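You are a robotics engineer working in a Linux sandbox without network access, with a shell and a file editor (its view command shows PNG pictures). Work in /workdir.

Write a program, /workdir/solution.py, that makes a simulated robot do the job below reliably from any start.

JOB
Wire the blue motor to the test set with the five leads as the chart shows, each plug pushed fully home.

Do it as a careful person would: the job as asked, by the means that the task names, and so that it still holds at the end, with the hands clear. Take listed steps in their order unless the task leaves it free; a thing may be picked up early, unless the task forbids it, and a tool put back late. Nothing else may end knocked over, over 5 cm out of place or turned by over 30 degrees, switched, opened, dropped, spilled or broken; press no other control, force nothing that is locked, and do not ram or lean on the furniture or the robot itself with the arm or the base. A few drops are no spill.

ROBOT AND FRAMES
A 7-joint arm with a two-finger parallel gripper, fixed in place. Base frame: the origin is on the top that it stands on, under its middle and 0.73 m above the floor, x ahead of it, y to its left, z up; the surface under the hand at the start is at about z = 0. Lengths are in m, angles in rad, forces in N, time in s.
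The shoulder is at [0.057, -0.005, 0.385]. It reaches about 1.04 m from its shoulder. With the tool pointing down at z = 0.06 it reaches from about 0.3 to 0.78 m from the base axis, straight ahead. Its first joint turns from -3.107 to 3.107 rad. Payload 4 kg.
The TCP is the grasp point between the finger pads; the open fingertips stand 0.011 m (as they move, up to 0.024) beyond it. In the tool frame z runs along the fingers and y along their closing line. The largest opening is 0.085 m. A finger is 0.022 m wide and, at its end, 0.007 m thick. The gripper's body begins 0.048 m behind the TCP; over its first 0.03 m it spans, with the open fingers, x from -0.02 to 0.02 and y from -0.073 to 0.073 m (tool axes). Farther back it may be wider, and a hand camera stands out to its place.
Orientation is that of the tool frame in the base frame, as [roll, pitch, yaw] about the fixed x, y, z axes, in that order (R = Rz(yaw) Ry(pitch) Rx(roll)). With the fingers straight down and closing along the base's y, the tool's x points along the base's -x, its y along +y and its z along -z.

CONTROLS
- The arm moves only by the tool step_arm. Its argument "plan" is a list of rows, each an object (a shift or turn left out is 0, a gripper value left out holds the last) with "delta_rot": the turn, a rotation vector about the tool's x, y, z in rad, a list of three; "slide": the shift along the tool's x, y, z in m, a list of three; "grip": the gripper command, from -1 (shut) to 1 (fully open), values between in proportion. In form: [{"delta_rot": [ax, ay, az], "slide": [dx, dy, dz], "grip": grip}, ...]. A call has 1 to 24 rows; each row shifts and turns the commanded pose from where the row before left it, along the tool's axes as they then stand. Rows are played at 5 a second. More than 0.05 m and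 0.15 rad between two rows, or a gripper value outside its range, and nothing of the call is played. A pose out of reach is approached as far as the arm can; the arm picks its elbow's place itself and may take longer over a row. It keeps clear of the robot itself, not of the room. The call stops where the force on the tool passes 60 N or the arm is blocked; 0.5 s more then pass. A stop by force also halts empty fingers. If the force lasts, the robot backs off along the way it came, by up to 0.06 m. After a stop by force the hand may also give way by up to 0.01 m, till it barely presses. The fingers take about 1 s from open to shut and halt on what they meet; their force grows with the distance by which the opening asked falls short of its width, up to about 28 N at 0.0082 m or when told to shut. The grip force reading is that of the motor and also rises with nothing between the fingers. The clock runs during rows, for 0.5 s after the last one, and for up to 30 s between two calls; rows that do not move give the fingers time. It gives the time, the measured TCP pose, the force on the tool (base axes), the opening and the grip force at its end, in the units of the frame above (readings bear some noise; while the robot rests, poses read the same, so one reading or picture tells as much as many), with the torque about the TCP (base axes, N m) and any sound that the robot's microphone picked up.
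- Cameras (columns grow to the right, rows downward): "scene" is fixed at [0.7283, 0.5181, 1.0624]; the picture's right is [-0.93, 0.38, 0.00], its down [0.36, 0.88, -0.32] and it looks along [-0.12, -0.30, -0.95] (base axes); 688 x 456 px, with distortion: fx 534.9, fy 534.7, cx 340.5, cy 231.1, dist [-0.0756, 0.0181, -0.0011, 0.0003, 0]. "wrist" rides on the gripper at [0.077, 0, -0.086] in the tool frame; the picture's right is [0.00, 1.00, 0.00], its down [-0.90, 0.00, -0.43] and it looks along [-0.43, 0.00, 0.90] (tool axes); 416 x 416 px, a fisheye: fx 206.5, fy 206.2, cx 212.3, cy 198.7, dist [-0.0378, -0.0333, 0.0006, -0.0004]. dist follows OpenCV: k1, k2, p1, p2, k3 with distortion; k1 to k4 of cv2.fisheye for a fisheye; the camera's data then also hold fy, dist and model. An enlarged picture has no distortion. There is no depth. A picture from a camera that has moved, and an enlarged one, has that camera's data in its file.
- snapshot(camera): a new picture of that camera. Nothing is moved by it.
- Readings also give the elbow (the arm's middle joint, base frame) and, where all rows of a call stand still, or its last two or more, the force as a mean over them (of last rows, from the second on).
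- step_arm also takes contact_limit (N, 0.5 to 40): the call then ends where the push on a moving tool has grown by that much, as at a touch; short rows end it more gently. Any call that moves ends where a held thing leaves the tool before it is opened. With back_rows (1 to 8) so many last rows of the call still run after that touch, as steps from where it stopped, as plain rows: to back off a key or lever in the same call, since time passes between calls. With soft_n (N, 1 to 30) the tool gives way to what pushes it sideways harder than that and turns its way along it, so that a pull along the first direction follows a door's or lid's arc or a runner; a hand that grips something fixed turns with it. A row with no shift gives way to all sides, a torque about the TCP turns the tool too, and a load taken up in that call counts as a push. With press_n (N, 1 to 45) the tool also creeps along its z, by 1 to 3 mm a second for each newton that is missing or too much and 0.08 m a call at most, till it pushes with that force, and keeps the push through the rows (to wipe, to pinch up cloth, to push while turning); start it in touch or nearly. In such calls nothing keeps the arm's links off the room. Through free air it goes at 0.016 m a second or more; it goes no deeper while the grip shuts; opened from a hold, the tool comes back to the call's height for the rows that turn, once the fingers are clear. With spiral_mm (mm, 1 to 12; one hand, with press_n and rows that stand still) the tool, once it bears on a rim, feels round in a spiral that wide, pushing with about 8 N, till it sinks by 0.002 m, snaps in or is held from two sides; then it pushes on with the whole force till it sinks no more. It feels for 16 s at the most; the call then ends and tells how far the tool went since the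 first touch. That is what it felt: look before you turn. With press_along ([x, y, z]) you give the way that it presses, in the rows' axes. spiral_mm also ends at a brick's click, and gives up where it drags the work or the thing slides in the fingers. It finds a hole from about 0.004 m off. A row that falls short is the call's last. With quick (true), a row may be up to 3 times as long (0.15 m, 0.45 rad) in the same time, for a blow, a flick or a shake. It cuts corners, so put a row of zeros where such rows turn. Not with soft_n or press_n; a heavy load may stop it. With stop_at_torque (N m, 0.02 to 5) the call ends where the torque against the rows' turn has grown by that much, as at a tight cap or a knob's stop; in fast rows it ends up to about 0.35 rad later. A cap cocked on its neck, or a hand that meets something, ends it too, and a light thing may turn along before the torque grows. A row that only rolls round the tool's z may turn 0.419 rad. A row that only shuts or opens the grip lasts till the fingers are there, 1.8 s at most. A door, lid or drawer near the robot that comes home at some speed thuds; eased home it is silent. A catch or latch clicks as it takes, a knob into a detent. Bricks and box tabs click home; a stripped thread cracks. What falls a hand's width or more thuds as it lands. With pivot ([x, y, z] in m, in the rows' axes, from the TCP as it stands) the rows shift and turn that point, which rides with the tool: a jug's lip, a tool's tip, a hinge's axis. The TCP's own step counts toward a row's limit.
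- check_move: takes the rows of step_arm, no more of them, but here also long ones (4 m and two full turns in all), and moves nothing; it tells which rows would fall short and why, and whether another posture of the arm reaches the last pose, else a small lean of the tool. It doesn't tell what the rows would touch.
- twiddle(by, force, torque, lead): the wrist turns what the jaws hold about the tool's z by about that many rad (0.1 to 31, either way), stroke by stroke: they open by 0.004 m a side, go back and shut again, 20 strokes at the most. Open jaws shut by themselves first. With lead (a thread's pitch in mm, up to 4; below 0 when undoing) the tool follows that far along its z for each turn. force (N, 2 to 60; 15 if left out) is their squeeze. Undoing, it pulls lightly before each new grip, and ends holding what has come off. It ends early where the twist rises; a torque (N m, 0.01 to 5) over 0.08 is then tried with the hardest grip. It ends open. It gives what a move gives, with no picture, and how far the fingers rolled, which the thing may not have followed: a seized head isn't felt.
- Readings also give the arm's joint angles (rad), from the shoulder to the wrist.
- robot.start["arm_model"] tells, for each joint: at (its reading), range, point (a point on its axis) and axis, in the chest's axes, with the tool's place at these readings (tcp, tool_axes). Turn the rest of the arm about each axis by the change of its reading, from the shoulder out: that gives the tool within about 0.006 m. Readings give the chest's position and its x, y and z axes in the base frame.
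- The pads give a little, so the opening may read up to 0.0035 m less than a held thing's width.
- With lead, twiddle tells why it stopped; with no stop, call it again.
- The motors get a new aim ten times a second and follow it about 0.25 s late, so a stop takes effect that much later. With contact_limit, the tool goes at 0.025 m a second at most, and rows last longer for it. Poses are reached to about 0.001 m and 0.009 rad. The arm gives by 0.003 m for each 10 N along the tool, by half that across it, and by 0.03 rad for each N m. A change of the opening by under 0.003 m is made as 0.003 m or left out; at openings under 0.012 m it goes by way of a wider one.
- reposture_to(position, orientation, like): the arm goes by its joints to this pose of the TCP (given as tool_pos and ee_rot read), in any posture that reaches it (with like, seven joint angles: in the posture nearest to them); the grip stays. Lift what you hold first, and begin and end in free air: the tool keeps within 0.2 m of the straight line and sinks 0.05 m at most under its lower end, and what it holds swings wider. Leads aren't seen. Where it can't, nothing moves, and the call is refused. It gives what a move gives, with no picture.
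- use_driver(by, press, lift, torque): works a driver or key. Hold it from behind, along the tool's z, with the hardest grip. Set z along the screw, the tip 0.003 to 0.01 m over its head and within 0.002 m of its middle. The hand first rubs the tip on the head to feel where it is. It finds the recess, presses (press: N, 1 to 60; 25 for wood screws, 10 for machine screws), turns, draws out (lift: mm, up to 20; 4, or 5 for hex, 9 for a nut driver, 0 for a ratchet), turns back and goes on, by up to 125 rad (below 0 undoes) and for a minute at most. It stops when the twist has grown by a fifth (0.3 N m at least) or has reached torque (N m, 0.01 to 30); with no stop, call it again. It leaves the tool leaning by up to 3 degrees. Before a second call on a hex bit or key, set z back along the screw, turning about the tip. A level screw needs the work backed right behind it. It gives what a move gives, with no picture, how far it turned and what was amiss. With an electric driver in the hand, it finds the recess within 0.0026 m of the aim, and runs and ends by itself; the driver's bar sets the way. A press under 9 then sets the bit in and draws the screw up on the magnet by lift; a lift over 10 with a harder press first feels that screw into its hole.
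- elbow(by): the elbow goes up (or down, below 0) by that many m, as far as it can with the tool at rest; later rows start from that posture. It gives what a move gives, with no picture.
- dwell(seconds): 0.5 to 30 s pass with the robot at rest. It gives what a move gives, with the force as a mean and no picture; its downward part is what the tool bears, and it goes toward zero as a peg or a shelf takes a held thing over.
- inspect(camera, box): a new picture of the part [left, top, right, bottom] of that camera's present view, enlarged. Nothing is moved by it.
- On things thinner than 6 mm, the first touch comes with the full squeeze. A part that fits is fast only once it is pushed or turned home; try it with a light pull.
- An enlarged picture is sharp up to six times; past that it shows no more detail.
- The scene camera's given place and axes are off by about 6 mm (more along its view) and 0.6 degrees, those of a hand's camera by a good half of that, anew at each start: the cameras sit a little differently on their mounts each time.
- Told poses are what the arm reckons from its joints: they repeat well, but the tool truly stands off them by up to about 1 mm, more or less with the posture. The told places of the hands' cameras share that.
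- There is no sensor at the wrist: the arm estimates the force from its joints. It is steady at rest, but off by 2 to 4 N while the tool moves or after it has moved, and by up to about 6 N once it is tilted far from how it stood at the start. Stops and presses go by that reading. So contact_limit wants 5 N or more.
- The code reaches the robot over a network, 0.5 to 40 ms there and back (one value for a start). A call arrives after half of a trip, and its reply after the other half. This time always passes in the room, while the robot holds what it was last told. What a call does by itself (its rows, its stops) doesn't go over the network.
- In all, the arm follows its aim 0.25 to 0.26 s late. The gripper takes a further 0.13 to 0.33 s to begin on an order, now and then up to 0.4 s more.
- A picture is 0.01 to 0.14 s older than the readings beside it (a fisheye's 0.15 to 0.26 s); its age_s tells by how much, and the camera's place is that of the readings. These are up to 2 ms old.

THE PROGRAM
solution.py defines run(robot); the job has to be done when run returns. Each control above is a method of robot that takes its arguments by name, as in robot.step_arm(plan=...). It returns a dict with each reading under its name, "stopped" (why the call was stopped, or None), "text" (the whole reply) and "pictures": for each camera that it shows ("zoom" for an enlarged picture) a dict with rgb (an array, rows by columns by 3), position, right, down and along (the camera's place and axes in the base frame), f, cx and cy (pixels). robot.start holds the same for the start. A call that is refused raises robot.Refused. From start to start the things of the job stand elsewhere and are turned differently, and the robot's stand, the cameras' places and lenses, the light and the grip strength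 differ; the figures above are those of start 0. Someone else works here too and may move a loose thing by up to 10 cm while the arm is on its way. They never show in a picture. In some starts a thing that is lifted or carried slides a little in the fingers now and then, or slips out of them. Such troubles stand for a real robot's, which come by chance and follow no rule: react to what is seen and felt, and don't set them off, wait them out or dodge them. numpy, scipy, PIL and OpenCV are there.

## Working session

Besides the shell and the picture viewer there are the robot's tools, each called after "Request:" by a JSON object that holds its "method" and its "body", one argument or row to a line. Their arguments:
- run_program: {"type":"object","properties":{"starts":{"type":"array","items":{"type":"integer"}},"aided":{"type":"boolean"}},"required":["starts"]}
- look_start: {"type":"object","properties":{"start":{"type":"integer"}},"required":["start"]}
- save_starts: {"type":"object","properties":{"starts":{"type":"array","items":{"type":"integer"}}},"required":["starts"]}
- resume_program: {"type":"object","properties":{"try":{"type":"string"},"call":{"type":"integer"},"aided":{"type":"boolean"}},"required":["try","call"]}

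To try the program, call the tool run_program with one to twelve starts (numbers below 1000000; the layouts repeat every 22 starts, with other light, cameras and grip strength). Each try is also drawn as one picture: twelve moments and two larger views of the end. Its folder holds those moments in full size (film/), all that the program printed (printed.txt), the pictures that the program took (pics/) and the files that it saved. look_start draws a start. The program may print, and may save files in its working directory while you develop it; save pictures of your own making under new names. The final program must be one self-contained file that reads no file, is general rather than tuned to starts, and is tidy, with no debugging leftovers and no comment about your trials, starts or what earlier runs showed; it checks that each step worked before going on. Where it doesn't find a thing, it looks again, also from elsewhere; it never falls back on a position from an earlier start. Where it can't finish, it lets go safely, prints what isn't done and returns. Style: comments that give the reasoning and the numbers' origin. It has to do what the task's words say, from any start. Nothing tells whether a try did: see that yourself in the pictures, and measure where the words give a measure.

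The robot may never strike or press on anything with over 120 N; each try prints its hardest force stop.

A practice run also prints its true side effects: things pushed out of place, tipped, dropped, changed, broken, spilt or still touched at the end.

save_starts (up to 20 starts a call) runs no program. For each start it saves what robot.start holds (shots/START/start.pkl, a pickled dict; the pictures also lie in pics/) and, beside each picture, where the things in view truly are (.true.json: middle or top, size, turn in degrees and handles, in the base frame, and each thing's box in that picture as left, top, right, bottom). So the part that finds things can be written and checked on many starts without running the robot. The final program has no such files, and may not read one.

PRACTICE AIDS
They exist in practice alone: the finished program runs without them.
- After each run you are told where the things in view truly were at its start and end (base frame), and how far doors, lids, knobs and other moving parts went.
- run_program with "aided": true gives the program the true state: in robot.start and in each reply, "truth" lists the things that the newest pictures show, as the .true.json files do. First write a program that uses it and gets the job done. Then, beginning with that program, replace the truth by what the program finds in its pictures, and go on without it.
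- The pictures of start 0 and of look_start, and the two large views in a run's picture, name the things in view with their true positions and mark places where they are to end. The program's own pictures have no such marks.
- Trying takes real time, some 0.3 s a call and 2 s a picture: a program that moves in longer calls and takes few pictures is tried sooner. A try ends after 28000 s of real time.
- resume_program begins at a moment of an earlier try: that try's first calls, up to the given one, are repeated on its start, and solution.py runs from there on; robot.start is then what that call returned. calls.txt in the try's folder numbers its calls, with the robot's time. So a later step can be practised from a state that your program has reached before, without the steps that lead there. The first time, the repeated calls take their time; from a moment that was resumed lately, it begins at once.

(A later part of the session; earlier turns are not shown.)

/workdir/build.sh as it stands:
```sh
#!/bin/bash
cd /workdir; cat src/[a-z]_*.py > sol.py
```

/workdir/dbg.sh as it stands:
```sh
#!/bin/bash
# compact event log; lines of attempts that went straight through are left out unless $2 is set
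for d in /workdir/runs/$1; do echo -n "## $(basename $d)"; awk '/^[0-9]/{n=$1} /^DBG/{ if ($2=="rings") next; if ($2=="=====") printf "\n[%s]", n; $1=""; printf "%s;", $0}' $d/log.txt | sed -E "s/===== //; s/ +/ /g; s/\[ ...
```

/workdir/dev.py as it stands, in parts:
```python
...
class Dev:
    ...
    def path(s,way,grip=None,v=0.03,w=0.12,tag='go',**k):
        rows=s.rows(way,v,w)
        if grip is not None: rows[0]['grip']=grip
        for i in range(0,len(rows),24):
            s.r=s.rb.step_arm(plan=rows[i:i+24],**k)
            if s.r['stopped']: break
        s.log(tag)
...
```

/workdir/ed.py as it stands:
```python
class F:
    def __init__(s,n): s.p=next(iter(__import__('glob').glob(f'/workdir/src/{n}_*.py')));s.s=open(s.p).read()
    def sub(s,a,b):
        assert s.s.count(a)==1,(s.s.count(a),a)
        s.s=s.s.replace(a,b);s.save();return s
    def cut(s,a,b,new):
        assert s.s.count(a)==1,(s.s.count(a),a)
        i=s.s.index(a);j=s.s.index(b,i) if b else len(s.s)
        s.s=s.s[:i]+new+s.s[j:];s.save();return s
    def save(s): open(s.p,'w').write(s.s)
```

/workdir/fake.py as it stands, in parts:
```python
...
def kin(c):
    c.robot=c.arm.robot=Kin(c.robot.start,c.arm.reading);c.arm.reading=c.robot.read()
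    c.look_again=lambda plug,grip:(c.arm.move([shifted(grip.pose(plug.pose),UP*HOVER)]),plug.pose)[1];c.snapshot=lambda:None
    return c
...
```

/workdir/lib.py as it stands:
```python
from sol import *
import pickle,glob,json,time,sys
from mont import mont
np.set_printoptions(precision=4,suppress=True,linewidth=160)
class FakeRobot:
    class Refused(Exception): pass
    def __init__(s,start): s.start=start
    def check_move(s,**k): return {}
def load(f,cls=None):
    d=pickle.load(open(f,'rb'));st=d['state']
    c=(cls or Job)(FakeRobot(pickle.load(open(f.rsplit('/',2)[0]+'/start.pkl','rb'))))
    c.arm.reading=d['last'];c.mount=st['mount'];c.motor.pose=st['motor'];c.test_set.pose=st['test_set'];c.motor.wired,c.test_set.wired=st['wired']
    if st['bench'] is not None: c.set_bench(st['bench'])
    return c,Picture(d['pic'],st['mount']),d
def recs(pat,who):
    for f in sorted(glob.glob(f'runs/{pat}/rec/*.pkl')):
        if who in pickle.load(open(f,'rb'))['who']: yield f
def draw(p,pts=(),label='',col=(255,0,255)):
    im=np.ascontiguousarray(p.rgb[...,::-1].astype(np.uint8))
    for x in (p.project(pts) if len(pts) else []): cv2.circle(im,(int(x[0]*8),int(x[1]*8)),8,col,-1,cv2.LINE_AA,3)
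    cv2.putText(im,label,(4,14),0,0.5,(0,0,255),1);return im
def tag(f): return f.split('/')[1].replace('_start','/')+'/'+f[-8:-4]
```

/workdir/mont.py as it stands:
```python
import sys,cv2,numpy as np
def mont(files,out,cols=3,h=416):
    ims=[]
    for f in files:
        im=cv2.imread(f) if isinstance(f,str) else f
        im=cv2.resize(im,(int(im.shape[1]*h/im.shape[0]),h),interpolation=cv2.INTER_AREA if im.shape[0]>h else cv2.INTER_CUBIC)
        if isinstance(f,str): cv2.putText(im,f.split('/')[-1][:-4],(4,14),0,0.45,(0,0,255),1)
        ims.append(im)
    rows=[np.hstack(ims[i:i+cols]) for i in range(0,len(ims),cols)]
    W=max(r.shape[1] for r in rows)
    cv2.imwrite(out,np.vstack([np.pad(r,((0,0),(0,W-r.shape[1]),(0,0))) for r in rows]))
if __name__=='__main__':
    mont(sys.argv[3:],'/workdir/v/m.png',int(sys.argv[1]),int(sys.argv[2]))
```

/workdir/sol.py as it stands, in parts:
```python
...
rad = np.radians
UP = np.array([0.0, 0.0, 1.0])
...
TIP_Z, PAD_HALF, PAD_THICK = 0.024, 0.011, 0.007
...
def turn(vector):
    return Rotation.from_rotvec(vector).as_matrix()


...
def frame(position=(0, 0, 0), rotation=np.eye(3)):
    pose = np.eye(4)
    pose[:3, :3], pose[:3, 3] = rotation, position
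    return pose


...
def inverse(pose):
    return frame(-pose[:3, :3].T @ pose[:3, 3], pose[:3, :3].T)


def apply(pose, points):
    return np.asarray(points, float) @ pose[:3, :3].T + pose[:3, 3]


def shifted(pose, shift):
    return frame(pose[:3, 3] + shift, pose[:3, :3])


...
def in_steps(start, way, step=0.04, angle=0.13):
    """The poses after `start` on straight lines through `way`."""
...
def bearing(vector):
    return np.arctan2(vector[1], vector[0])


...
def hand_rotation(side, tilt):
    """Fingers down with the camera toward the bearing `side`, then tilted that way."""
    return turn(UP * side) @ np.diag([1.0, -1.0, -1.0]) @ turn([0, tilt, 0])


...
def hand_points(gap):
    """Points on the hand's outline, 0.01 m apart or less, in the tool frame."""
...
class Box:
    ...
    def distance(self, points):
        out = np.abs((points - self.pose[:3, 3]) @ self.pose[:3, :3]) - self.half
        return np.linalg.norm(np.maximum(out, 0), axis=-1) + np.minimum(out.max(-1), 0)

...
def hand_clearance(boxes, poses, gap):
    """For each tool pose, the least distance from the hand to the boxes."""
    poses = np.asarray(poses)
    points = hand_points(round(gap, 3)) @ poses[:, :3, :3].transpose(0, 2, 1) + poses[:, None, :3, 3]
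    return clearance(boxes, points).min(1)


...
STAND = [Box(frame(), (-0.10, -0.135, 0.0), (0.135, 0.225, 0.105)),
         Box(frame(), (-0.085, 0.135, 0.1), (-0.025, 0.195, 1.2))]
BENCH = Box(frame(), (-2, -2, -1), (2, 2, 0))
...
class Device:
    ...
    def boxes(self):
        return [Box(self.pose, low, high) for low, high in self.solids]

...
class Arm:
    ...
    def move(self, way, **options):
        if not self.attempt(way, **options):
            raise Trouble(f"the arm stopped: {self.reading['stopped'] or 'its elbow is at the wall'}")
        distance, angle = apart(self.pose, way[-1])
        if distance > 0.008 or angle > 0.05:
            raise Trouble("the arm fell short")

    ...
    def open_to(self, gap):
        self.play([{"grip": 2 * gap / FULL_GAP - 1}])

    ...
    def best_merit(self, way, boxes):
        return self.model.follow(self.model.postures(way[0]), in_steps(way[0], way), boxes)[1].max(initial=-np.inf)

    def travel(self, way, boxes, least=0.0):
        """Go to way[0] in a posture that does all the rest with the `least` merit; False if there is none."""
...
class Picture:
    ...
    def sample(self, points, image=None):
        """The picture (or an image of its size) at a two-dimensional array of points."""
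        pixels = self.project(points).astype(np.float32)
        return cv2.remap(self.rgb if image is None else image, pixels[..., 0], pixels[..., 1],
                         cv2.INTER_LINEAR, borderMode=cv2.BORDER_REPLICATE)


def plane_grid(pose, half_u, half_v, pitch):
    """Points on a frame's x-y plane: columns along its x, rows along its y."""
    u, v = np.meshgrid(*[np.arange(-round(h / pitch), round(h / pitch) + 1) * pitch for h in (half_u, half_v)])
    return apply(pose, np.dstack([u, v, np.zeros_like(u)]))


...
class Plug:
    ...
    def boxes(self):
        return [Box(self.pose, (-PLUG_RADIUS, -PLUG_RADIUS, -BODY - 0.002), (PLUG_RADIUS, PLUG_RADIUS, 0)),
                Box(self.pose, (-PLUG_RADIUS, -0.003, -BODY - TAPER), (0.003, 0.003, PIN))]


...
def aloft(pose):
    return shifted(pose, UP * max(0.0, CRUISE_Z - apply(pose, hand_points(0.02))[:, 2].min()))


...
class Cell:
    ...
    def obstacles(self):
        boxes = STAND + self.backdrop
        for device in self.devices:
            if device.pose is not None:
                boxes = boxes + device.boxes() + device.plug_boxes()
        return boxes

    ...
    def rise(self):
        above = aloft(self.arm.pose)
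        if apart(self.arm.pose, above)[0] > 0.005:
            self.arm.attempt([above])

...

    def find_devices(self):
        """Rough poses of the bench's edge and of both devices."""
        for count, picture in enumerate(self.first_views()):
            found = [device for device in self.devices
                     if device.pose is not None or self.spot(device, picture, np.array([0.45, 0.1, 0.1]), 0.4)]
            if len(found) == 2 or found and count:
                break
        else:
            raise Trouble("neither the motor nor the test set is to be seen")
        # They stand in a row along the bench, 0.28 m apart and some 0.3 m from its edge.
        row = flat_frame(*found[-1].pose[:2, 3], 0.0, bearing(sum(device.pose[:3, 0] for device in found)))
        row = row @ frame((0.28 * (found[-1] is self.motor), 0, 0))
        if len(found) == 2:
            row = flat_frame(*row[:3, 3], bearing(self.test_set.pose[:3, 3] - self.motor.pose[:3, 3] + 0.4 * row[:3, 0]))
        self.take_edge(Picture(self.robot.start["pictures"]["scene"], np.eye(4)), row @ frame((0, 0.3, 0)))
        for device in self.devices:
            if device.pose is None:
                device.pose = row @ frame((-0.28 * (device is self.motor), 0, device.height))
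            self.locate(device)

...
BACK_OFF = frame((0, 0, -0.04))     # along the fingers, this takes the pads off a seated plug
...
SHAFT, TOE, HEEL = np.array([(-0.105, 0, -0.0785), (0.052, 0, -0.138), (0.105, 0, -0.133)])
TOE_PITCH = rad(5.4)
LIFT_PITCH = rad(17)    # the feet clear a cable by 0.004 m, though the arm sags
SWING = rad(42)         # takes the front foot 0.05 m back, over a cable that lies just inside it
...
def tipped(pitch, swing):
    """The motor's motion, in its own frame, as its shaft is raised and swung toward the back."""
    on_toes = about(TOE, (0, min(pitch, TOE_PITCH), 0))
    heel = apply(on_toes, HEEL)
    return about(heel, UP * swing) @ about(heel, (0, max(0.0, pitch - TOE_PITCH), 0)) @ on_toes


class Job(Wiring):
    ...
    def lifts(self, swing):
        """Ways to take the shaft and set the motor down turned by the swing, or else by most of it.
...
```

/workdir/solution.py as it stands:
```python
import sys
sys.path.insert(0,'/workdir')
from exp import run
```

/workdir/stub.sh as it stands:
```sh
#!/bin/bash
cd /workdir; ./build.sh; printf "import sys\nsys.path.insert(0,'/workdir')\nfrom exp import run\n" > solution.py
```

```bash
cd /workdir && python - <<'E'
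from ed import F
f=F('f')
f.sub("LIFT_PITCH = rad(17)    # the feet clear a cable by 0.004 m, though the arm sags\n","LIFT_PITCH = rad(14.5)  # the feet clear a cable by 0.004 m\nSAG = 0.006             # of the arm under that load\n")
f.cut("        # Roll toward the front and lean, in pairs","    def swing_motor",'''        # Roll toward the front, lean, and the shaft's depth between the pads; all clear the terminal box.
        for part, (roll, lean, depth) in itertools.product((1.0, 0.9, 0.8, 0.7), ((55, 10, 0.02), (52, 10, 0.016))):
            rotation = turn([-rad(roll), 0, 0]) @ hand_rotation(np.pi, rad(lean))
            grip = frame(SHAFT - rotation @ (0, 0, TIP_Z - depth), rotation)
            stages = [(TOE_PITCH, 0), *((LIFT_PITCH, turned) for turned in np.linspace(0, part * swing, 5)),
                      (TOE_PITCH, part * swing)]
            start, end = (self.motor.pose @ tipped(0, turned) @ grip for turned in (0, part * swing))
            way = [aloft(start @ BACK_OFF), start @ BACK_OFF, start,
                   *(shifted(self.motor.pose @ tipped(*stage) @ grip, UP * SAG) for stage in stages), end, end @ BACK_OFF]
            if hand_clearance(others, in_steps(way[0], way, step=0.015), 0.013).min() > room:
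                yield way, part * swing

''')
f.sub("    def lifts(self, swing):","    def lifts(self, swing, room):")
E
./build.sh; cat > t.py <<'E'
from lib import *
for run in ('025_start29','025_start54','025_start37'):
    f=next(recs(run,'pinned'));c,p,d=load(f)
    M=c.motor.pose
    print(run,M[:2,3],np.degrees(bearing(M[:3,0])).round(1))
    others = STAND + c.backdrop + c.test_set.boxes()+[BENCH]
    for way,t in c.lifts(SWING,-1):
        ps=in_steps(way[0],way,step=.015)
        cl=[hand_clearance([b],ps,.013).min() for b in others]
        i=int(np.argmin(hand_clearance(STAND[:1],ps,.013)));pts=apply(ps[i],hand_points(.013));j=np.argmin(STAND[0].distance(pts))
        print(round(np.degrees(t)),np.round(np.array(cl)*1000).astype(int),round(c.arm.best_merit(way,c.obstacles()+[BENCH]),2),pts[j].round(3),hand_points(.013)[j].round(3),i,len(ps))
E
python t.py
```

```text
025_start29 [0.2661 0.2567] -1.3
42 [ -6  84  83 215 183  33] 0.54 [0.129 0.216 0.097] [ 0.021  0.043 -0.094] 41 43
42 [ -5  86  86 218 183  38] 0.64 [0.129 0.22  0.078] [ 0.016  0.066 -0.066] 41 42
38 [ -3  82  96 227 183  33] 0.52 [0.132 0.21  0.1  ] [ 0.028  0.028 -0.103] 39 43
38 [ -3  83  98 230 183  38] 0.62 [0.132 0.222 0.095] [ 0.021  0.043 -0.077] 40 42
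34 [ -1  87 109 240 183  33] 0.52 [0.107 0.192 0.104] [ 0.063  0.014 -0.084] 35 39
34 [  1  88 111 243 183  38] 0.61 [0.135 0.226 0.085] [ 0.021  0.043 -0.086] 34 38
29 [ -1  92 121 253 183  33] 0.54 [0.103 0.211 0.104] [ 0.063  0.014 -0.084] 35 39
29 [  4  93 123 256 183  38] 0.64 [0.139 0.224 0.069] [ 0.021  0.043 -0.06 ] 34 38
025_start54 [0.3769 0.1941] 5.1
42 [ 45 183  48 199 183  33] 0.54 [0.169 0.146 0.135] [ 0.079  0.047 -0.158] 41 43
42 [ 53 185  51 202 184  38] 0.64 [0.178 0.134 0.137] [ 0.079  0.047 -0.167] 38 42
38 [ 42 181  62 209 188  33] 0.52 [0.169 0.162 0.13 ] [ 0.079  0.047 -0.148] 41 43
38 [ 49 182  64 212 188  38] 0.62 [0.176 0.153 0.133] [ 0.079  0.047 -0.148] 39 42
34 [ 40 181  75 221 188  33] 0.52 [0.168 0.182 0.127] [ 0.079  0.047 -0.158] 36 39
34 [ 47 182  77 224 188  38] 0.61 [0.176 0.169 0.128] [ 0.079  0.047 -0.139] 35 38
29 [ 39 185  88 233 188  33] 0.55 [0.169 0.201 0.124] [ 0.079  0.047 -0.139] 37 39
29 [ 45 187  90 236 188  38] 0.64 [0.175 0.189 0.125] [ 0.079  0.047 -0.148] 34 38
025_start37 [0.3834 0.1358] 2.1
42 [ 49 189  67 192 185  33] 0.51 [0.173 0.099 0.136] [ 0.079  0.047 -0.158] 40 42
42 [ 56 191  70 194 186  37] 0.44 [0.182 0.086 0.136] [ 0.079  0.047 -0.139] 40 42
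38 [ 47 187  80 203 185  33] 0.52 [0.174 0.115 0.13 ] [ 0.079  0.047 -0.148] 40 42
38 [ 54 189  83 206 186  37] 0.6 [0.182 0.103 0.132] [ 0.079  0.047 -0.158] 38 42
34 [ 46 188  93 215 185  33] 0.52 [0.175 0.135 0.128] [ 0.079  0.047 -0.158] 35 38
34 [ 52 189  95 218 186  38] 0.61 [0.181 0.121 0.128] [ 0.079  0.047 -0.139] 35 38
29 [ 46 190 105 227 185  33] 0.55 [0.177 0.154 0.125] [ 0.079  0.047 -0.139] 36 38
29 [ 51 192 108 230 186  38] 0.64 [0.182 0.141 0.126] [ 0.079  0.047 -0.148] 34 38
```

```bash
cd /workdir && python - <<'E'
from ed import F
f=F('f')
f.sub("    def lifts(self, swing, room):","    def lifts(self, swing):")
f.sub("        # Roll toward the front, lean,","        # The stand's box is 0.005 m too large, and that is kept in hand for the way back.\n        room = 0.0 if swing > 0 else -0.005\n        # Roll toward the front, lean,")
E
./stub.sh; sed -n 38,60p src/f_job.py
```

```text
        Each is the turn and the tool's poses.  The motor is too heavy to lift, but its shaft
        end weighs 22 N.  The hand comes from the front, so that one finger lies under the
        shaft, and leans over the motor, away from the robot's stand.
        """
        others = STAND + self.backdrop + self.test_set.boxes() + self.test_set.plug_boxes() + [BENCH]
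        # The stand's box is 0.005 m too large, and that is kept in hand for the way back.
        room = 0.0 if swing > 0 else -0.005
        # Roll toward the front, lean, and the shaft's depth between the pads; all clear the terminal box.
        for part, (roll, lean, depth) in itertools.product((1.0, 0.9, 0.8, 0.7), ((55, 10, 0.02), (52, 10, 0.016))):
            rotation = turn([-rad(roll), 0, 0]) @ hand_rotation(np.pi, rad(lean))
            grip = frame(SHAFT - rotation @ (0, 0, TIP_Z - depth), rotation)
            stages = [(TOE_PITCH, 0), *((LIFT_PITCH, turned) for turned in np.linspace(0, part * swing, 5)),
                      (TOE_PITCH, part * swing)]
            start, end = (self.motor.pose @ tipped(0, turned) @ grip for turned in (0, part * swing))
            way = [aloft(start @ BACK_OFF), start @ BACK_OFF, start,
                   *(shifted(self.motor.pose @ tipped(*stage) @ grip, UP * SAG) for stage in stages), end, end @ BACK_OFF]
            if hand_clearance(others, in_steps(way[0], way, step=0.015), 0.013).min() > room:
                yield way, part * swing

    def swing_motor(self, swing):
        """Raise the motor by its shaft, turn it about its fan cover, and see where it stands."""
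        arm = self.arm
```

Request:
{"method": "run_program", "body": {
  "starts": [29,54,37],
  "aided": true
}}

```text
start 29: the program ran to its end; ended at 631 s after 437 calls; force stops 0; side effects: none; picture: runs/026_start29/film.png
truly, at the start (base frame, m): red test lead middle [0.451, 0.414, 0.002]; red plug middle [0.757, 0.432, 0.006], turned 85.0 degrees; red plug middle [0.145, 0.396, 0.006], turned 67.0 degrees; black test lead middle [0.365, 0.294, 0.002]; black plug middle [0.673, 0.325, 0.006], turned 67.0 degrees; yellow test lead middle [0.486, 0.382, 0.005]; yellow plug middle [0.783, 0.37, 0.006], turned 85.0 degrees; yellow plug middle [0.203, 0.464, 0.006], turned -108.0 degrees; blue test lead middle [0.315, 0.355, 0.002]; blue plug middle [0.624, 0.361, 0.006], turned 51.0 degrees; blue plug middle [0.005, 0.348, 0.006], turned 77.0 degrees; green test lead middle [0.343, 0.432, 0.002]; green plug middle [0.652, 0.449, 0.006], turned 77.0 degrees; green plug middle [0.035, 0.414, 0.006], turned 84.0 degrees; wiring chart middle [0.686, -0.011, 0.133], turned -176.0 degrees; motor test set middle [0.55, 0.208, 0.035], turned -174.0 degrees
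truly, at the end (base frame, m): red test lead middle [0.452, 0.414, 0.002]; red plug middle [0.758, 0.432, 0.006], turned 76.0 degrees; red plug middle [0.145, 0.396, 0.006], turned 64.0 degrees; black test lead middle [0.37, 0.286, 0.025]; black plug middle [0.586, 0.25, 0.081], turned 95.0 degrees; black plug middle [0.079, 0.305, 0.007], turned -100.0 degrees; yellow test lead middle [0.478, 0.409, 0.004]; yellow plug middle [0.784, 0.37, 0.006], turned -9.0 degrees; yellow plug middle [0.179, 0.476, 0.006], turned -13.0 degrees; blue test lead middle [0.314, 0.37, 0.002]; blue plug middle [0.619, 0.36, 0.006], turned -83.0 degrees; blue plug middle [0.006, 0.348, 0.006], turned 72.0 degrees; green test lead middle [0.343, 0.432, 0.002]; green plug middle [0.652, 0.449, 0.006], turned 82.0 degrees; green plug middle [0.035, 0.414, 0.006], turned 83.0 degrees; motor test set middle [0.55, 0.208, 0.035], turned -174.0 degrees

start 54: the program ran to its end; ended at 795 s after 436 calls; force stops 0; side effects: none; picture: runs/026_start54/film.png
truly, at the start (base frame, m): red test lead middle [0.62, 0.329, 0.004]; red plug middle [0.927, 0.304, 0.006], turned 81.0 degrees; red plug middle [0.315, 0.371, 0.006], turned 69.0 degrees; black test lead middle [0.481, 0.227, 0.002]; black plug middle [0.786, 0.277, 0.006], turned 70.0 degrees; black plug middle [0.175, 0.176, 0.006], turned 80.0 degrees; yellow test lead middle [0.491, 0.432, 0.002]; yellow plug middle [0.801, 0.436, 0.006], turned 63.0 degrees; yellow plug middle [0.182, 0.428, 0.006], turned 58.0 degrees; blue test lead middle [0.552, 0.35, 0.002]; blue plug middle [0.858, 0.371, 0.006], turned -87.0 degrees; blue plug middle [0.244, 0.338, 0.006], turned 66.0 degrees; green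 test lead middle [0.451, 0.333, 0.004]; green plug middle [0.754, 0.386, 0.007], turned -169.0 degrees; green plug middle [0.146, 0.29, 0.006], turned 96.0 degrees; blue motor middle [0.376, 0.194, 0.069], turned -175.0 degrees
truly, at the end (base frame, m): red test lead middle [0.62, 0.33, 0.004]; red plug middle [0.927, 0.304, 0.006], turned 80.0 degrees; red plug middle [0.315, 0.371, 0.006], turned 63.0 degrees; black test lead middle [0.552, 0.255, 0.025]; black plug middle [0.697, 0.196, 0.081], turned 99.0 degrees; yellow test lead middle [0.491, 0.432, 0.002]; yellow plug middle [0.801, 0.436, 0.006], turned 63.0 degrees; yellow plug middle [0.182, 0.428, 0.006], turned 58.0 degrees; blue test lead middle [0.552, 0.35, 0.002]; blue plug middle [0.858, 0.371, 0.006], turned 45.0 degrees; blue plug middle [0.244, 0.338, 0.006], turned 85.0 degrees; green test lead middle [0.451, 0.333, 0.004]; green plug middle [0.754, 0.386, 0.007], turned -169.0 degrees; green plug middle [0.145, 0.29, 0.006], turned 96.0 degrees; motor test set middle [0.663, 0.153, 0.035], turned -172.0 degrees; wiring chart middle [0.712, -0.078, 0.133], turned 177.0 degrees

start 37: the program ran to its end; ended at 674 s after 450 calls; force stops 0; side effects: none; picture: runs/026_start37/film.png
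truly, at the start (base frame, m): red test lead middle [0.605, 0.305, 0.002]; red plug middle [0.914, 0.29, 0.006], turned 55.0 degrees; red plug middle [0.295, 0.32, 0.006], turned 44.0 degrees; black test lead middle [0.512, 0.173, 0.002]; black plug middle [0.813, 0.231, 0.006], turned 92.0 degrees; black plug middle [0.212, 0.106, 0.006], turned 102.0 degrees; yellow test lead middle [0.498, 0.389, 0.002]; yellow plug middle [0.808, 0.39, 0.006], turned 63.0 degrees; yellow plug middle [0.189, 0.388, 0.006], turned 58.0 degrees; blue test lead middle [0.448, 0.287, 0.002]; blue plug middle [0.755, 0.262, 0.006], turned -30.0 degrees; blue plug middle [0.139, 0.288, 0.006], turned 78.0 degrees; green test lead middle [0.489, 0.344, 0.002]; green plug middle [0.798, 0.344, 0.006], turned 77.0 degrees; green plug middle [0.179, 0.343, 0.006], turned 78.0 degrees; blue motor middle [0.384, 0.135, 0.069], turned -178.0 degrees
truly, at the end (base frame, m): red test lead middle [0.605, 0.305, 0.002]; red plug middle [0.914, 0.29, 0.006], turned 42.0 degrees; red plug middle [0.295, 0.32, 0.006], turned 45.0 degrees; black test lead middle [0.482, 0.142, 0.035]; black plug middle [0.708, 0.156, 0.081], turned 102.0 degrees; black plug middle [0.432, 0.02, 0.007], turned 98.0 degrees; yellow test lead middle [0.498, 0.389, 0.002]; yellow plug middle [0.808, 0.39, 0.006], turned 63.0 degrees; yellow plug middle [0.189, 0.388, 0.006], turned 58.0 degrees; blue test lead middle [0.448, 0.287, 0.002]; blue plug middle [0.755, 0.262, 0.006], turned -49.0 degrees; blue plug middle [0.139, 0.288, 0.006], turned 75.0 degrees; green test lead middle [0.489, 0.344, 0.002]; green plug middle [0.798, 0.344, 0.006], turned 77.0 degrees; green plug middle [0.179, 0.343, 0.006], turned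 78.0 degrees; blue motor middle [0.393, 0.16, 0.069], turned 168.0 degrees
```

```bash
cd /workdir && ./dbg.sh '026_*' all
```

```text
## 026_start29
[90] turn 42.0 [.2662 .2567 .1379]; lift 34.0 53.0; set down [2.0,4.8,14.3] .0103;
[118] turn 10.0 [.286 .1996 .1393]; lift 8.0 51.0; set down [-4.6,2.1,8.3] .0108;
[150] turn 3.0 [.2901 .1901 .1393];
[152] black set; rough[.12,-.19]; !! the arm stopped: stopped in row 8: the arm was blocked;
[176] black set; rough[.13,-.18]; slip 5.7; slip 2.2; over -7.1 5.2; hop 5.4; push T -11.9;
[223] black motor; rake -.0001 [-.47,-.25];
[245] black motor; rough[-.49,-.2];
[273] black motor; rough[-.49,-.22]; !! the arm fell short;
[303] black motor; rough[-.5,-.23];
[325] black motor; !! the arm stopped: stopped in row 6: the held thing left the tool;
[351] black motor; !! the arm stopped: stopped in row 4: the held thing left the tool;
[380] black motor; rough[-.5,-.24]; afresh; drawn T [-.8,.4,-1.0] .0132; over -.4 5.6; hop 5.7; push T -11.5; !! the black lead is caught;
[437] black motor;
[437] END 1 t 630.6 real 538;## 026_start37
[85] turn 42.0 [.3836 .136 .1378]; !! the motors shaft is out of reach;
[86] turn 42.0 [.3836 .136 .1378]; !! the motors shaft is out of reach;
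[87] turn 42.0 [.3836 .136 .1378]; !! the motors shaft is out of reach;
[88] black set; rough[.15,-.18]; slip .3; over 2.9 5.3; hop .8; hop .4; hop 5.1; push T -12.8;
[149] black motor; rough[-.44,-.31]; !! the arm stopped: stopped in row 8: the held thing left the tool;
[174] black motor; rough[-.4,-.43]; slip -7.7; slip -3.9; !! the arm stopped: stopped in row 3: the held thing left the tool;
[229] black motor; rough[-.46,-.44]; slip 9.2; slip 4.5; slip 3.5; slip -14.3; slip 4.1; !! the cable keeps drawing the plug out of the pads;
[301] black motor; noroute [(1,0,1000,9)]; rough[-.47,-.43]; slip 9.5; slip 7.6; slip 2.9; !! the arm stopped: stopped in row 6: the held thing left the tool;
[370] black motor; !! the arm stopped: stopped in row 5: the held thing left the tool;
[410] black motor; !! the arm stopped: stopped in row 6: the held thing left the tool;
[450] black motor;
[450] END 1 t 673.8 real 599;## 026_start54
[85] turn 42.0 [.3769 .1942 .1379]; !! the motors shaft is out of reach;
[86] turn 42.0 [.3769 .1942 .1379]; !! the motors shaft is out of reach;
[87] turn 42.0 [.3769 .1942 .1379]; !! the motors shaft is out of reach;
[88] black set; rough[.15,-.19]; !! the fingers didnt get the lead alone;
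[108] black set; rough[.15,-.19]; slip 2.1; over -.3 6.1; hop 5.0; push T -13.6;
[152] black motor; !! there is no way to get at the black plug; afresh; drawn T [-.5,1.3,2.1] .014; over -5.3 5.6; hop 6.0; push T -17.4; !! the black lead is caught;
[206] black motor; !! there is no way to get at the black plug; afresh; drawn T [.0,.1,.6] .0128; over -.5 6.2; hop 5.6; push T -12.4; !! the black lead is caught;
[259] black motor; !! there is no way to get at the black plug; afresh; drawn T [1.0,.3,.0] .0137; over -8.0 5.1; hop 5.7; push T -12.1; !! the black lead is caught;
[310] black motor; !! there is no way to get at the black plug; afresh; drawn T [.9,-.4,.8] .0128; over .9 6.3; hop 5.6; push T -16.5; !! the black lead is caught;
[363] black motor; !! there is no way to get at the black plug; afresh; drawn T [.1,-.5,-.2] .0128; over -.3 6.6; hop 5.0; push T -12.2; !! the black lead is caught;
[436] black motor;
[436] END 1 t 794.6 real 770;
```

View /workdir/runs/026_start37/film.png

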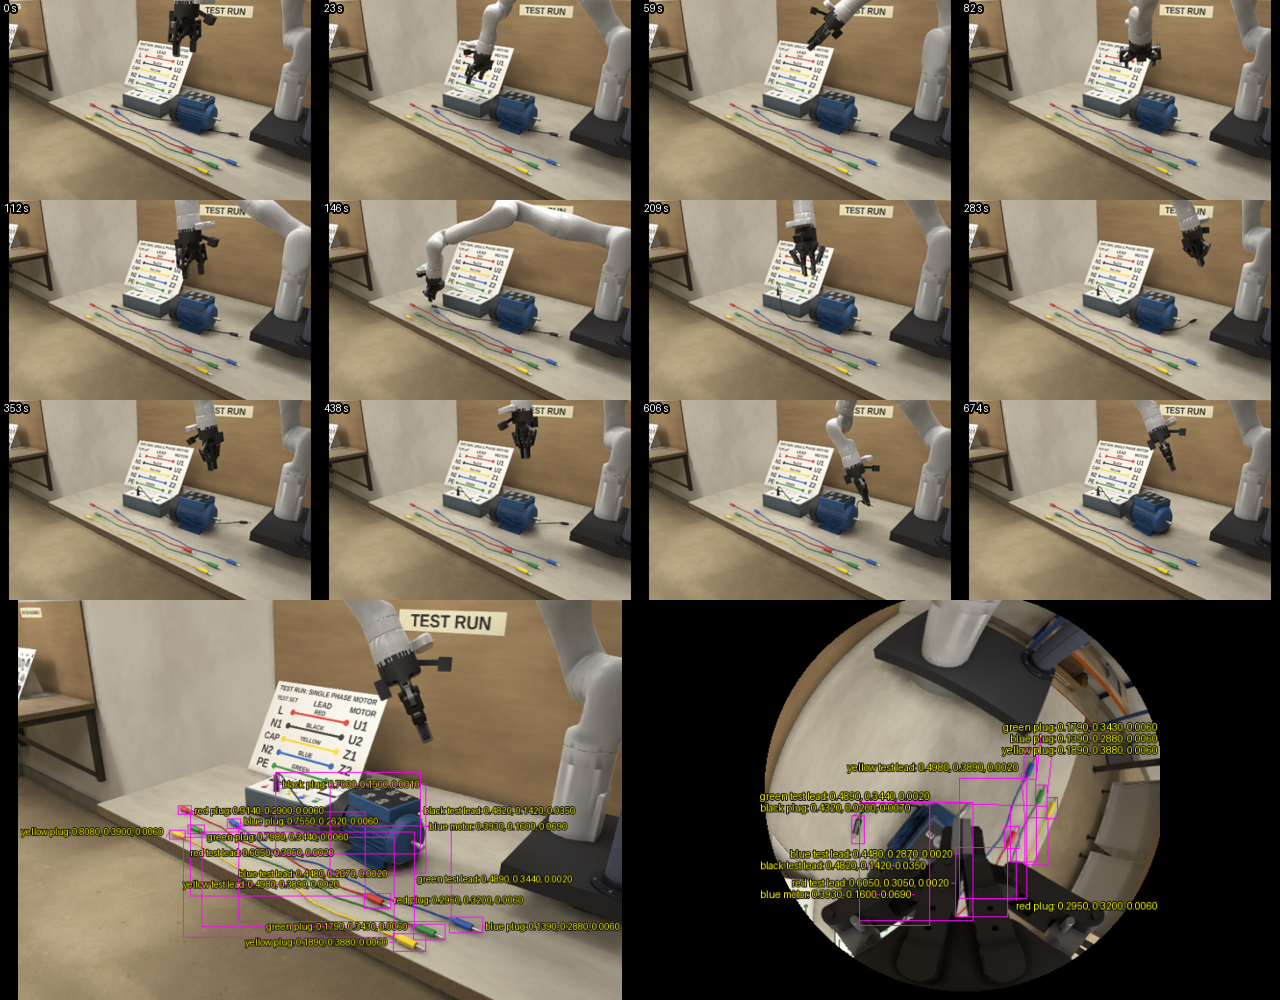

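```bash
cd /workdir && grep -nE '^(8[3-9]) ' runs/026_start37/log.txt | cut -c1-260; grep -nE '^(8[3-9]|9[0-9]) ' runs/025_start37/log.txt | cut -c1-200; cat rp.py rec.py
```

```text
72:83 step t 95.0 p [0.3131, 0.2865, 0.2814] F [0.7, 0.5, -0.8] gap 0.0852 q [-0.0, 1.0, -1.6, 1.8, 0.8, 1.4, 1.5] /look_down/go_to/move/attempt/play 
73:84 dwel t 96.0 p [0.3132, 0.2864, 0.2816] F [0.9, 0.6, -0.8] gap 0.0852 q [-0.0, 1.0, -1.6, 1.8, 0.8, 1.4, 1.5] nned/overlook/look_down/go_to/rest 
74:85 pic wrist f 206.5 free_lead/pinned/overlook/snapshot
76:86 pic zoom f 1227.6 free_lead/turn_motor
79:87 pic zoom f 1227.6 free_lead/turn_motor
82:88 pic zoom f 1227.6 free_lead/turn_motor
85:89 repo t 123.9 p [0.5151, 0.301, 0.3409] F [1.1, -0.4, -3.1] gap 0.0852 q [0.2, 0.8, -0.7, 1.1, 0.4, 1.5, 0.6] rlook/look_down/go_to/travel/swing ['like [0.01, -0.0, 0.02, -0.01, -0.01, 0.01, 0.01]']
72:83 step t 91.3 p [0.3136, 0.2872, 0.2809] F [2.4, -0.7, -1.6] gap 0.0852 q [-0.0, 1.0, -1.6, 1.8, 0.8, 1.4, 1.5] /look_down/go_to/move/attempt/play 
73:84 dwel t 92.3 p [0.3137, 0.287, 0.2812] F [2.3, -0.6, -1.6] gap 0.0852 q [-0.0, 1.0, -1.6, 1.8, 0.8, 1.4, 1.5] nned/overlook/look_down/go_to/rest 
74:85 pic wrist f 206.5 free_lead/pinned/overlook/snapshot
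76:86 pic zoom f 1227.6 free_lead/turn_motor
77:87 repo t 96.5 p [0.2827, 0.17, 0.2803] F [0.8, -0.6, -0.6] gap 0.0852 q [0.4, 0.9, -1.0, 1.7, 0.7, 1.8, 1.4] swing_motor/<genexpr>/travel/swing ['like [-0.0, 0.0, -0.01, -0.0, 0.0, 0.0, -0.01]']
78:89 step t 97.2 p [0.2824, 0.1702, 0.279] F [0.2, -0.8, 0.0] gap 0.0852 q [0.4, 0.9, -1.0, 1.7, 0.7, 1.8, 1.4] <genexpr>/travel/move/attempt/play 
80:90 step t 98.7 p [0.2824, 0.1702, 0.279] F [0.2, -0.7, 0.0] gap 0.0281 q [0.4, 0.9, -1.0, 1.7, 0.7, 1.8, 1.4] rouble_in/swing_motor/open_to/play 
81:91 step t 100.2 p [0.2819, 0.1709, 0.0972] F [0.4, -1.6, -0.2] gap 0.0281 q [0.5, 1.2, -0.8, 1.8, 0.9, 1.5, 1.3] e_in/swing_motor/move/attempt/play 
82:92 step t 102.4 p [0.2799, 0.1423, 0.0696] F [0.2, -1.3, -0.3] gap 0.0281 q [0.5, 1.3, -0.8, 1.8, 1.0, 1.4, 1.2] rouble_in/swing_motor/attempt/play 
83:93 step t 103.7 p [0.2801, 0.14, 0.0719] F [1.8, -5.6, 4.5] gap 0.0108 q [0.5, 1.3, -0.8, 1.9, 1.0, 1.4, 1.2] rouble_in/swing_motor/open_to/play 
84:94 step t 109.0 p [0.3082, 0.094, 0.1149] F [-11.5, -3.4, -11.0] gap 0.012 q [0.3, 1.2, -0.9, 1.9, 1.0, 1.6, 1.7] rouble_in/swing_motor/attempt/play 
85:95 step t 114.3 p [0.319, 0.0248, 0.0762] F [-1.0, -2.5, 7.6] gap 0.0108 q [0.4, 1.3, -0.8, 2.4, 1.5, 1.5, 1.2] rouble_in/swing_motor/attempt/play 
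86:96 step t 115.4 p [0.3169, 0.0239, 0.0729] F [-2.4, 0.1, 18.4] gap 0.0108 q [0.4, 1.3, -0.8, 2.4, 1.5, 1.5, 1.1] rouble_in/swing_motor/attempt/play 
88:97 step t 117.0 p [0.3169, 0.0239, 0.0729] F [0.4, -3.6, -1.1] gap 0.0283 q [0.4, 1.3, -0.8, 2.4, 1.5, 1.5, 1.1] rouble_in/swing_motor/open_to/play 
89:98 step t 118.3 p [0.3025, 0.0468, 0.0948] F [2.1, -3.7, -2.1] gap 0.0283 q [0.4, 1.3, -0.8, 2.4, 1.4, 1.5, 1.1] rouble_in/swing_motor/attempt/play 
90:99 step t 119.8 p [0.3032, 0.0469, 0.2796] F [0.9, -1.5, -2.5] gap 0.0283 q [0.2, 0.7, -1.3, 2.3, 1.0, 1.6, 1.6] /look_down/go_to/rise/attempt/play 
# replay find_plug from records: rp(run, call number of the ===== line)
from lib import *
def rp(run,n,colour,cls=None):
    fs=[f for f in sorted(glob.glob(f'runs/{run}/rec/*.pkl')) if int(f[-8:-4])>n]
    ov=None
    for f in fs:
        who=pickle.load(open(f,'rb'))['who']
        if 'overlook' in who: ov=f
        elif 'find_plug/look_closer' in who:
            c,p,d=load(ov,cls);eye=p.pose[:3,3]
            ray=p.pose[:3,:3]@[0,-np.sin(rad(15)),np.cos(rad(15))];centre=eye-ray*eye[2]/ray[2]
            c.overview=c.bench_view(p,centre,.36);c.loose=c.overview.plugs()
            c2,p2,_=load(f,cls);c.arm.reading=c2.arm.reading;c.enlarge=lambda pts:p2
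            mid=p2.pose[:3,3]-p2.pose[:3,2]*p2.pose[2,3]/p2.pose[2,2]
            plug=min((x for x in c.loose if x.colour==colour),key=lambda x:np.linalg.norm(x.middle-mid),default=None)
            if plug is None: print('none',run,n);return
            c.loose.remove(plug);seen=c.look_closer(plug)
            if seen: return c,seen
def top(c,plug,marks=()):
    mid=c.on_bench(plug.middle);g=plane_grid(c.bench@frame((mid[0],-.16,.004)),.22,.18,.001)[::-1]
    im=np.ascontiguousarray(c.overview.picture.sample(g)[...,::-1].astype(np.uint8))
    px=lambda p:(int((c.on_bench(p)[0]-mid[0]+.22)*1000),int((.02-c.on_bench(p)[1])*1000))
    for m in [plug.pose]+list(marks): cv2.arrowedLine(im,px(apply(m,(0,0,-.04))),px(apply(m,(0,0,.016))),(255,0,255) if m is plug.pose else (255,255,0),1)
    return im
"""Development only: a robot proxy that records calls, pictures and truth."""
import pickle, time, numpy as np, cv2, traceback, sys, os
KNOWN=('time_s','tool_pos','ee_rot','contact_force','wrist_torque','finger_gap','gripper_force','joint angles','elbow','chest position','chest axes',"joints allow a turn about the tool's z of",'mean force')
def out(*a):
    with open('log.txt','a') as f: print(*a,file=f)
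class Rec:
    def __init__(s,robot,n0=0):
        s._r=robot;s.start=robot.start;s.Refused=robot.Refused;s.n=n0;s.last=robot.start;s.t0=time.time()
        os.makedirs('rec',exist_ok=True)
        pickle.dump(robot.start,open('start.pkl','wb'))
        s.truth=robot.start.get('truth');s.job=None
    def __getattr__(s,name):
        f=getattr(s._r,name)
        def call(**k):
            s.n+=1
            who='/'.join(fr.name for fr in traceback.extract_stack()[:-1] if fr.filename.endswith('sol.py'))[-60:]
            try: r=f(**k)
            except s.Refused as e:
                out(s.n,name,'REFUSED',e,who);raise
            if r.get('truth'): s.truth=r['truth']
            if 'tool_pos' in r:
                s.last=r
                extra=[l[:80] for l in r['text'].split('\n') if l.split(':')[0] not in KNOWN]
                if name=='reposture_to': extra.append('like '+str(np.round(np.subtract(r['joint angles'],k['like']),2).tolist()))
                extra=[e for e in extra if not e.startswith(('hardest press','stops so far','mean force'))]
                out(s.n,name[:4],'t',r['time_s'],'p',r['tool_pos'],'F',r['contact_force'],'gap',r['finger_gap'],'q',np.round(r['joint angles'],1).tolist(),who.split('/',0)[0][-34:],extra or '')
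            elif name=='check_move':
                if 'would fall short' in r['text']: out(s.n,'check',r['text'][:170],who[-30:])
            for cam,pic in r.get('pictures',{}).items():
                st={}
                if s.job is not None:
                    st=dict(mount=s.job.mount,motor=s.job.motor.pose,test_set=s.job.test_set.pose,wired=(dict(s.job.motor.wired),dict(s.job.test_set.wired)),bench=s.job.bench)
                pickle.dump(dict(pic=pic,last={a:b for a,b in s.last.items() if a not in('pictures','truth')},truth=r.get('truth'),who=who,state=st),open(f'rec/{s.n:04d}.pkl','wb'))
                out(s.n,'pic',cam,'f',pic['f'],who[-40:])
            return r
        return call
```

```bash
cd /workdir && python - <<'E'
from ed import F
f=F('f')
f.sub("        self.rise()\n        lift = next(","        self.rise()\n        arm.open_to(0.028)\n        lift = next(")
f.sub("        arm.open_to(0.028)\n        arm.move([before])","        arm.move([before])")
E
./stub.sh; cat > t.py <<'E'
from fake import *
for run in ('026_start54','026_start37'):
  for gap in (.085,.028):
    f=next(recs(run,'pinned'));c,p,d=load(f);kin(c);c.arm.open_to(gap)
    print(run,gap,[c.arm.travel(w,c.obstacles()+[BENCH]) for w,t in itertools.islice(c.lifts(SWING),1)])
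E
python t.py; python - <<'E'
import sys;sys.path.insert(0,'/workdir')
from lib import *
import os;os.chdir('/workdir')
ims=[]
for f in sorted(glob.glob('runs/026_start29/rec/*.pkl')):
    d=pickle.load(open(f,'rb'))
    if 'turn_motor' in d['who'] and d['who'].endswith('turn_motor') or ('overlook' in d['who'] and int(f[-8:-4])>220):
        c,p,_=load(f);ims.append(draw(p,label=tag(f)))
mont(ims[:12],'v/m.png',4,380)
E
```

```text
026_start54 0.085 [False]
026_start54 0.028 [True]
026_start37 0.085 [False]
026_start37 0.028 [True]
```

View /workdir/v/m.png

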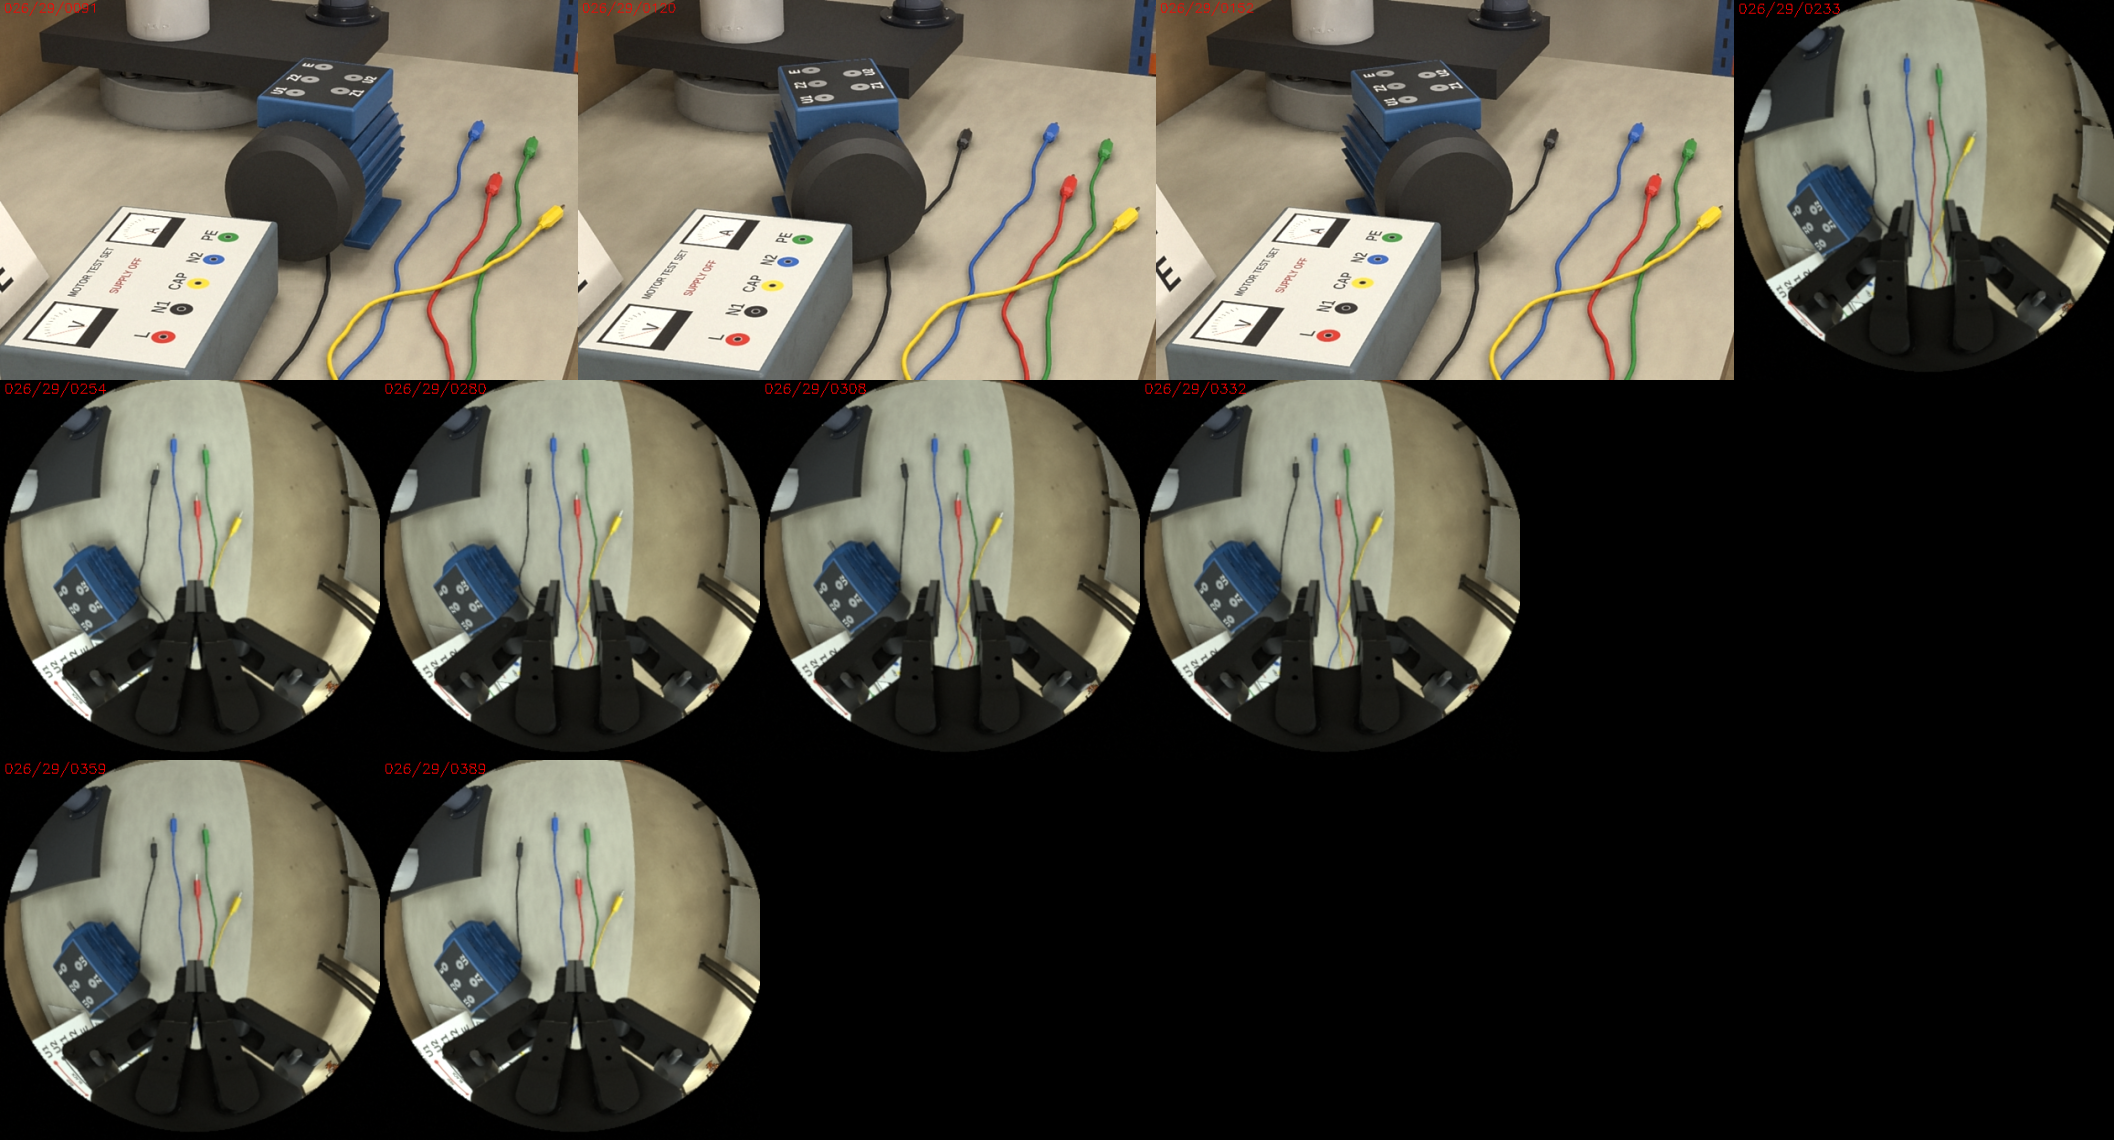

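```bash
cd /workdir && cat > t.py <<'E'
from lib import *
ims=[]
def view(f,M0,swings,lab):
    c,p,d=load(f);T=M0@frame((0,0,-.136))
    g=plane_grid(T@frame((0.02,0.02,0)),.2,.14,.0007)[::-1]
    im=np.ascontiguousarray(p.sample(g)[...,::-1].astype(np.uint8))
    px=lambda q:(int((q[0]-.02+.2)/.0007),int((.14+.02-q[1])/.0007))
    for s,col in zip(swings,[(0,255,0),(0,255,255),(255,0,255),(255,255,0)]):
        A=tipped(0,rad(s)) if s is not None else inverse(M0)@c.motor.pose
        pts=apply(A,[(-.054,.04,-.138),(-.054,.062,-.138),(.054,.062,-.138),(.054,.04,-.138)])
        cv2.polylines(im,[np.array([px(q) for q in pts])],True,col,1)
    cv2.putText(im,lab+' '+tag(f),(4,14),0,.5,(0,0,255),1);ims.append(im)
for run in ('026_start29','025_start37','025_start54'):
    f=next(recs(run,'pinned'));M0=load(f)[0].motor.pose
    fs=[f for f in sorted(glob.glob(f'runs/{run}/rec/*.pkl'))]
    who={f:pickle.load(open(f,'rb'))['who'] for f in fs}
    a=[x for x in fs if 'sight' not in who[x] and 'locate' in who[x] and 'find_devices' in who[x]]
    b=[x for x in fs if x>f and 'overlook' in who[x]]
    view(a[-1],M0,(0,42,55),'before');view(f,M0,(0,42,55),'before');view(b[0] if run!='026_start29' else b[2],M0,(0,None,55),'after')
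mont(ims,'v/m.png',3,570)
E
python t.py
```

```text
(no output)
```

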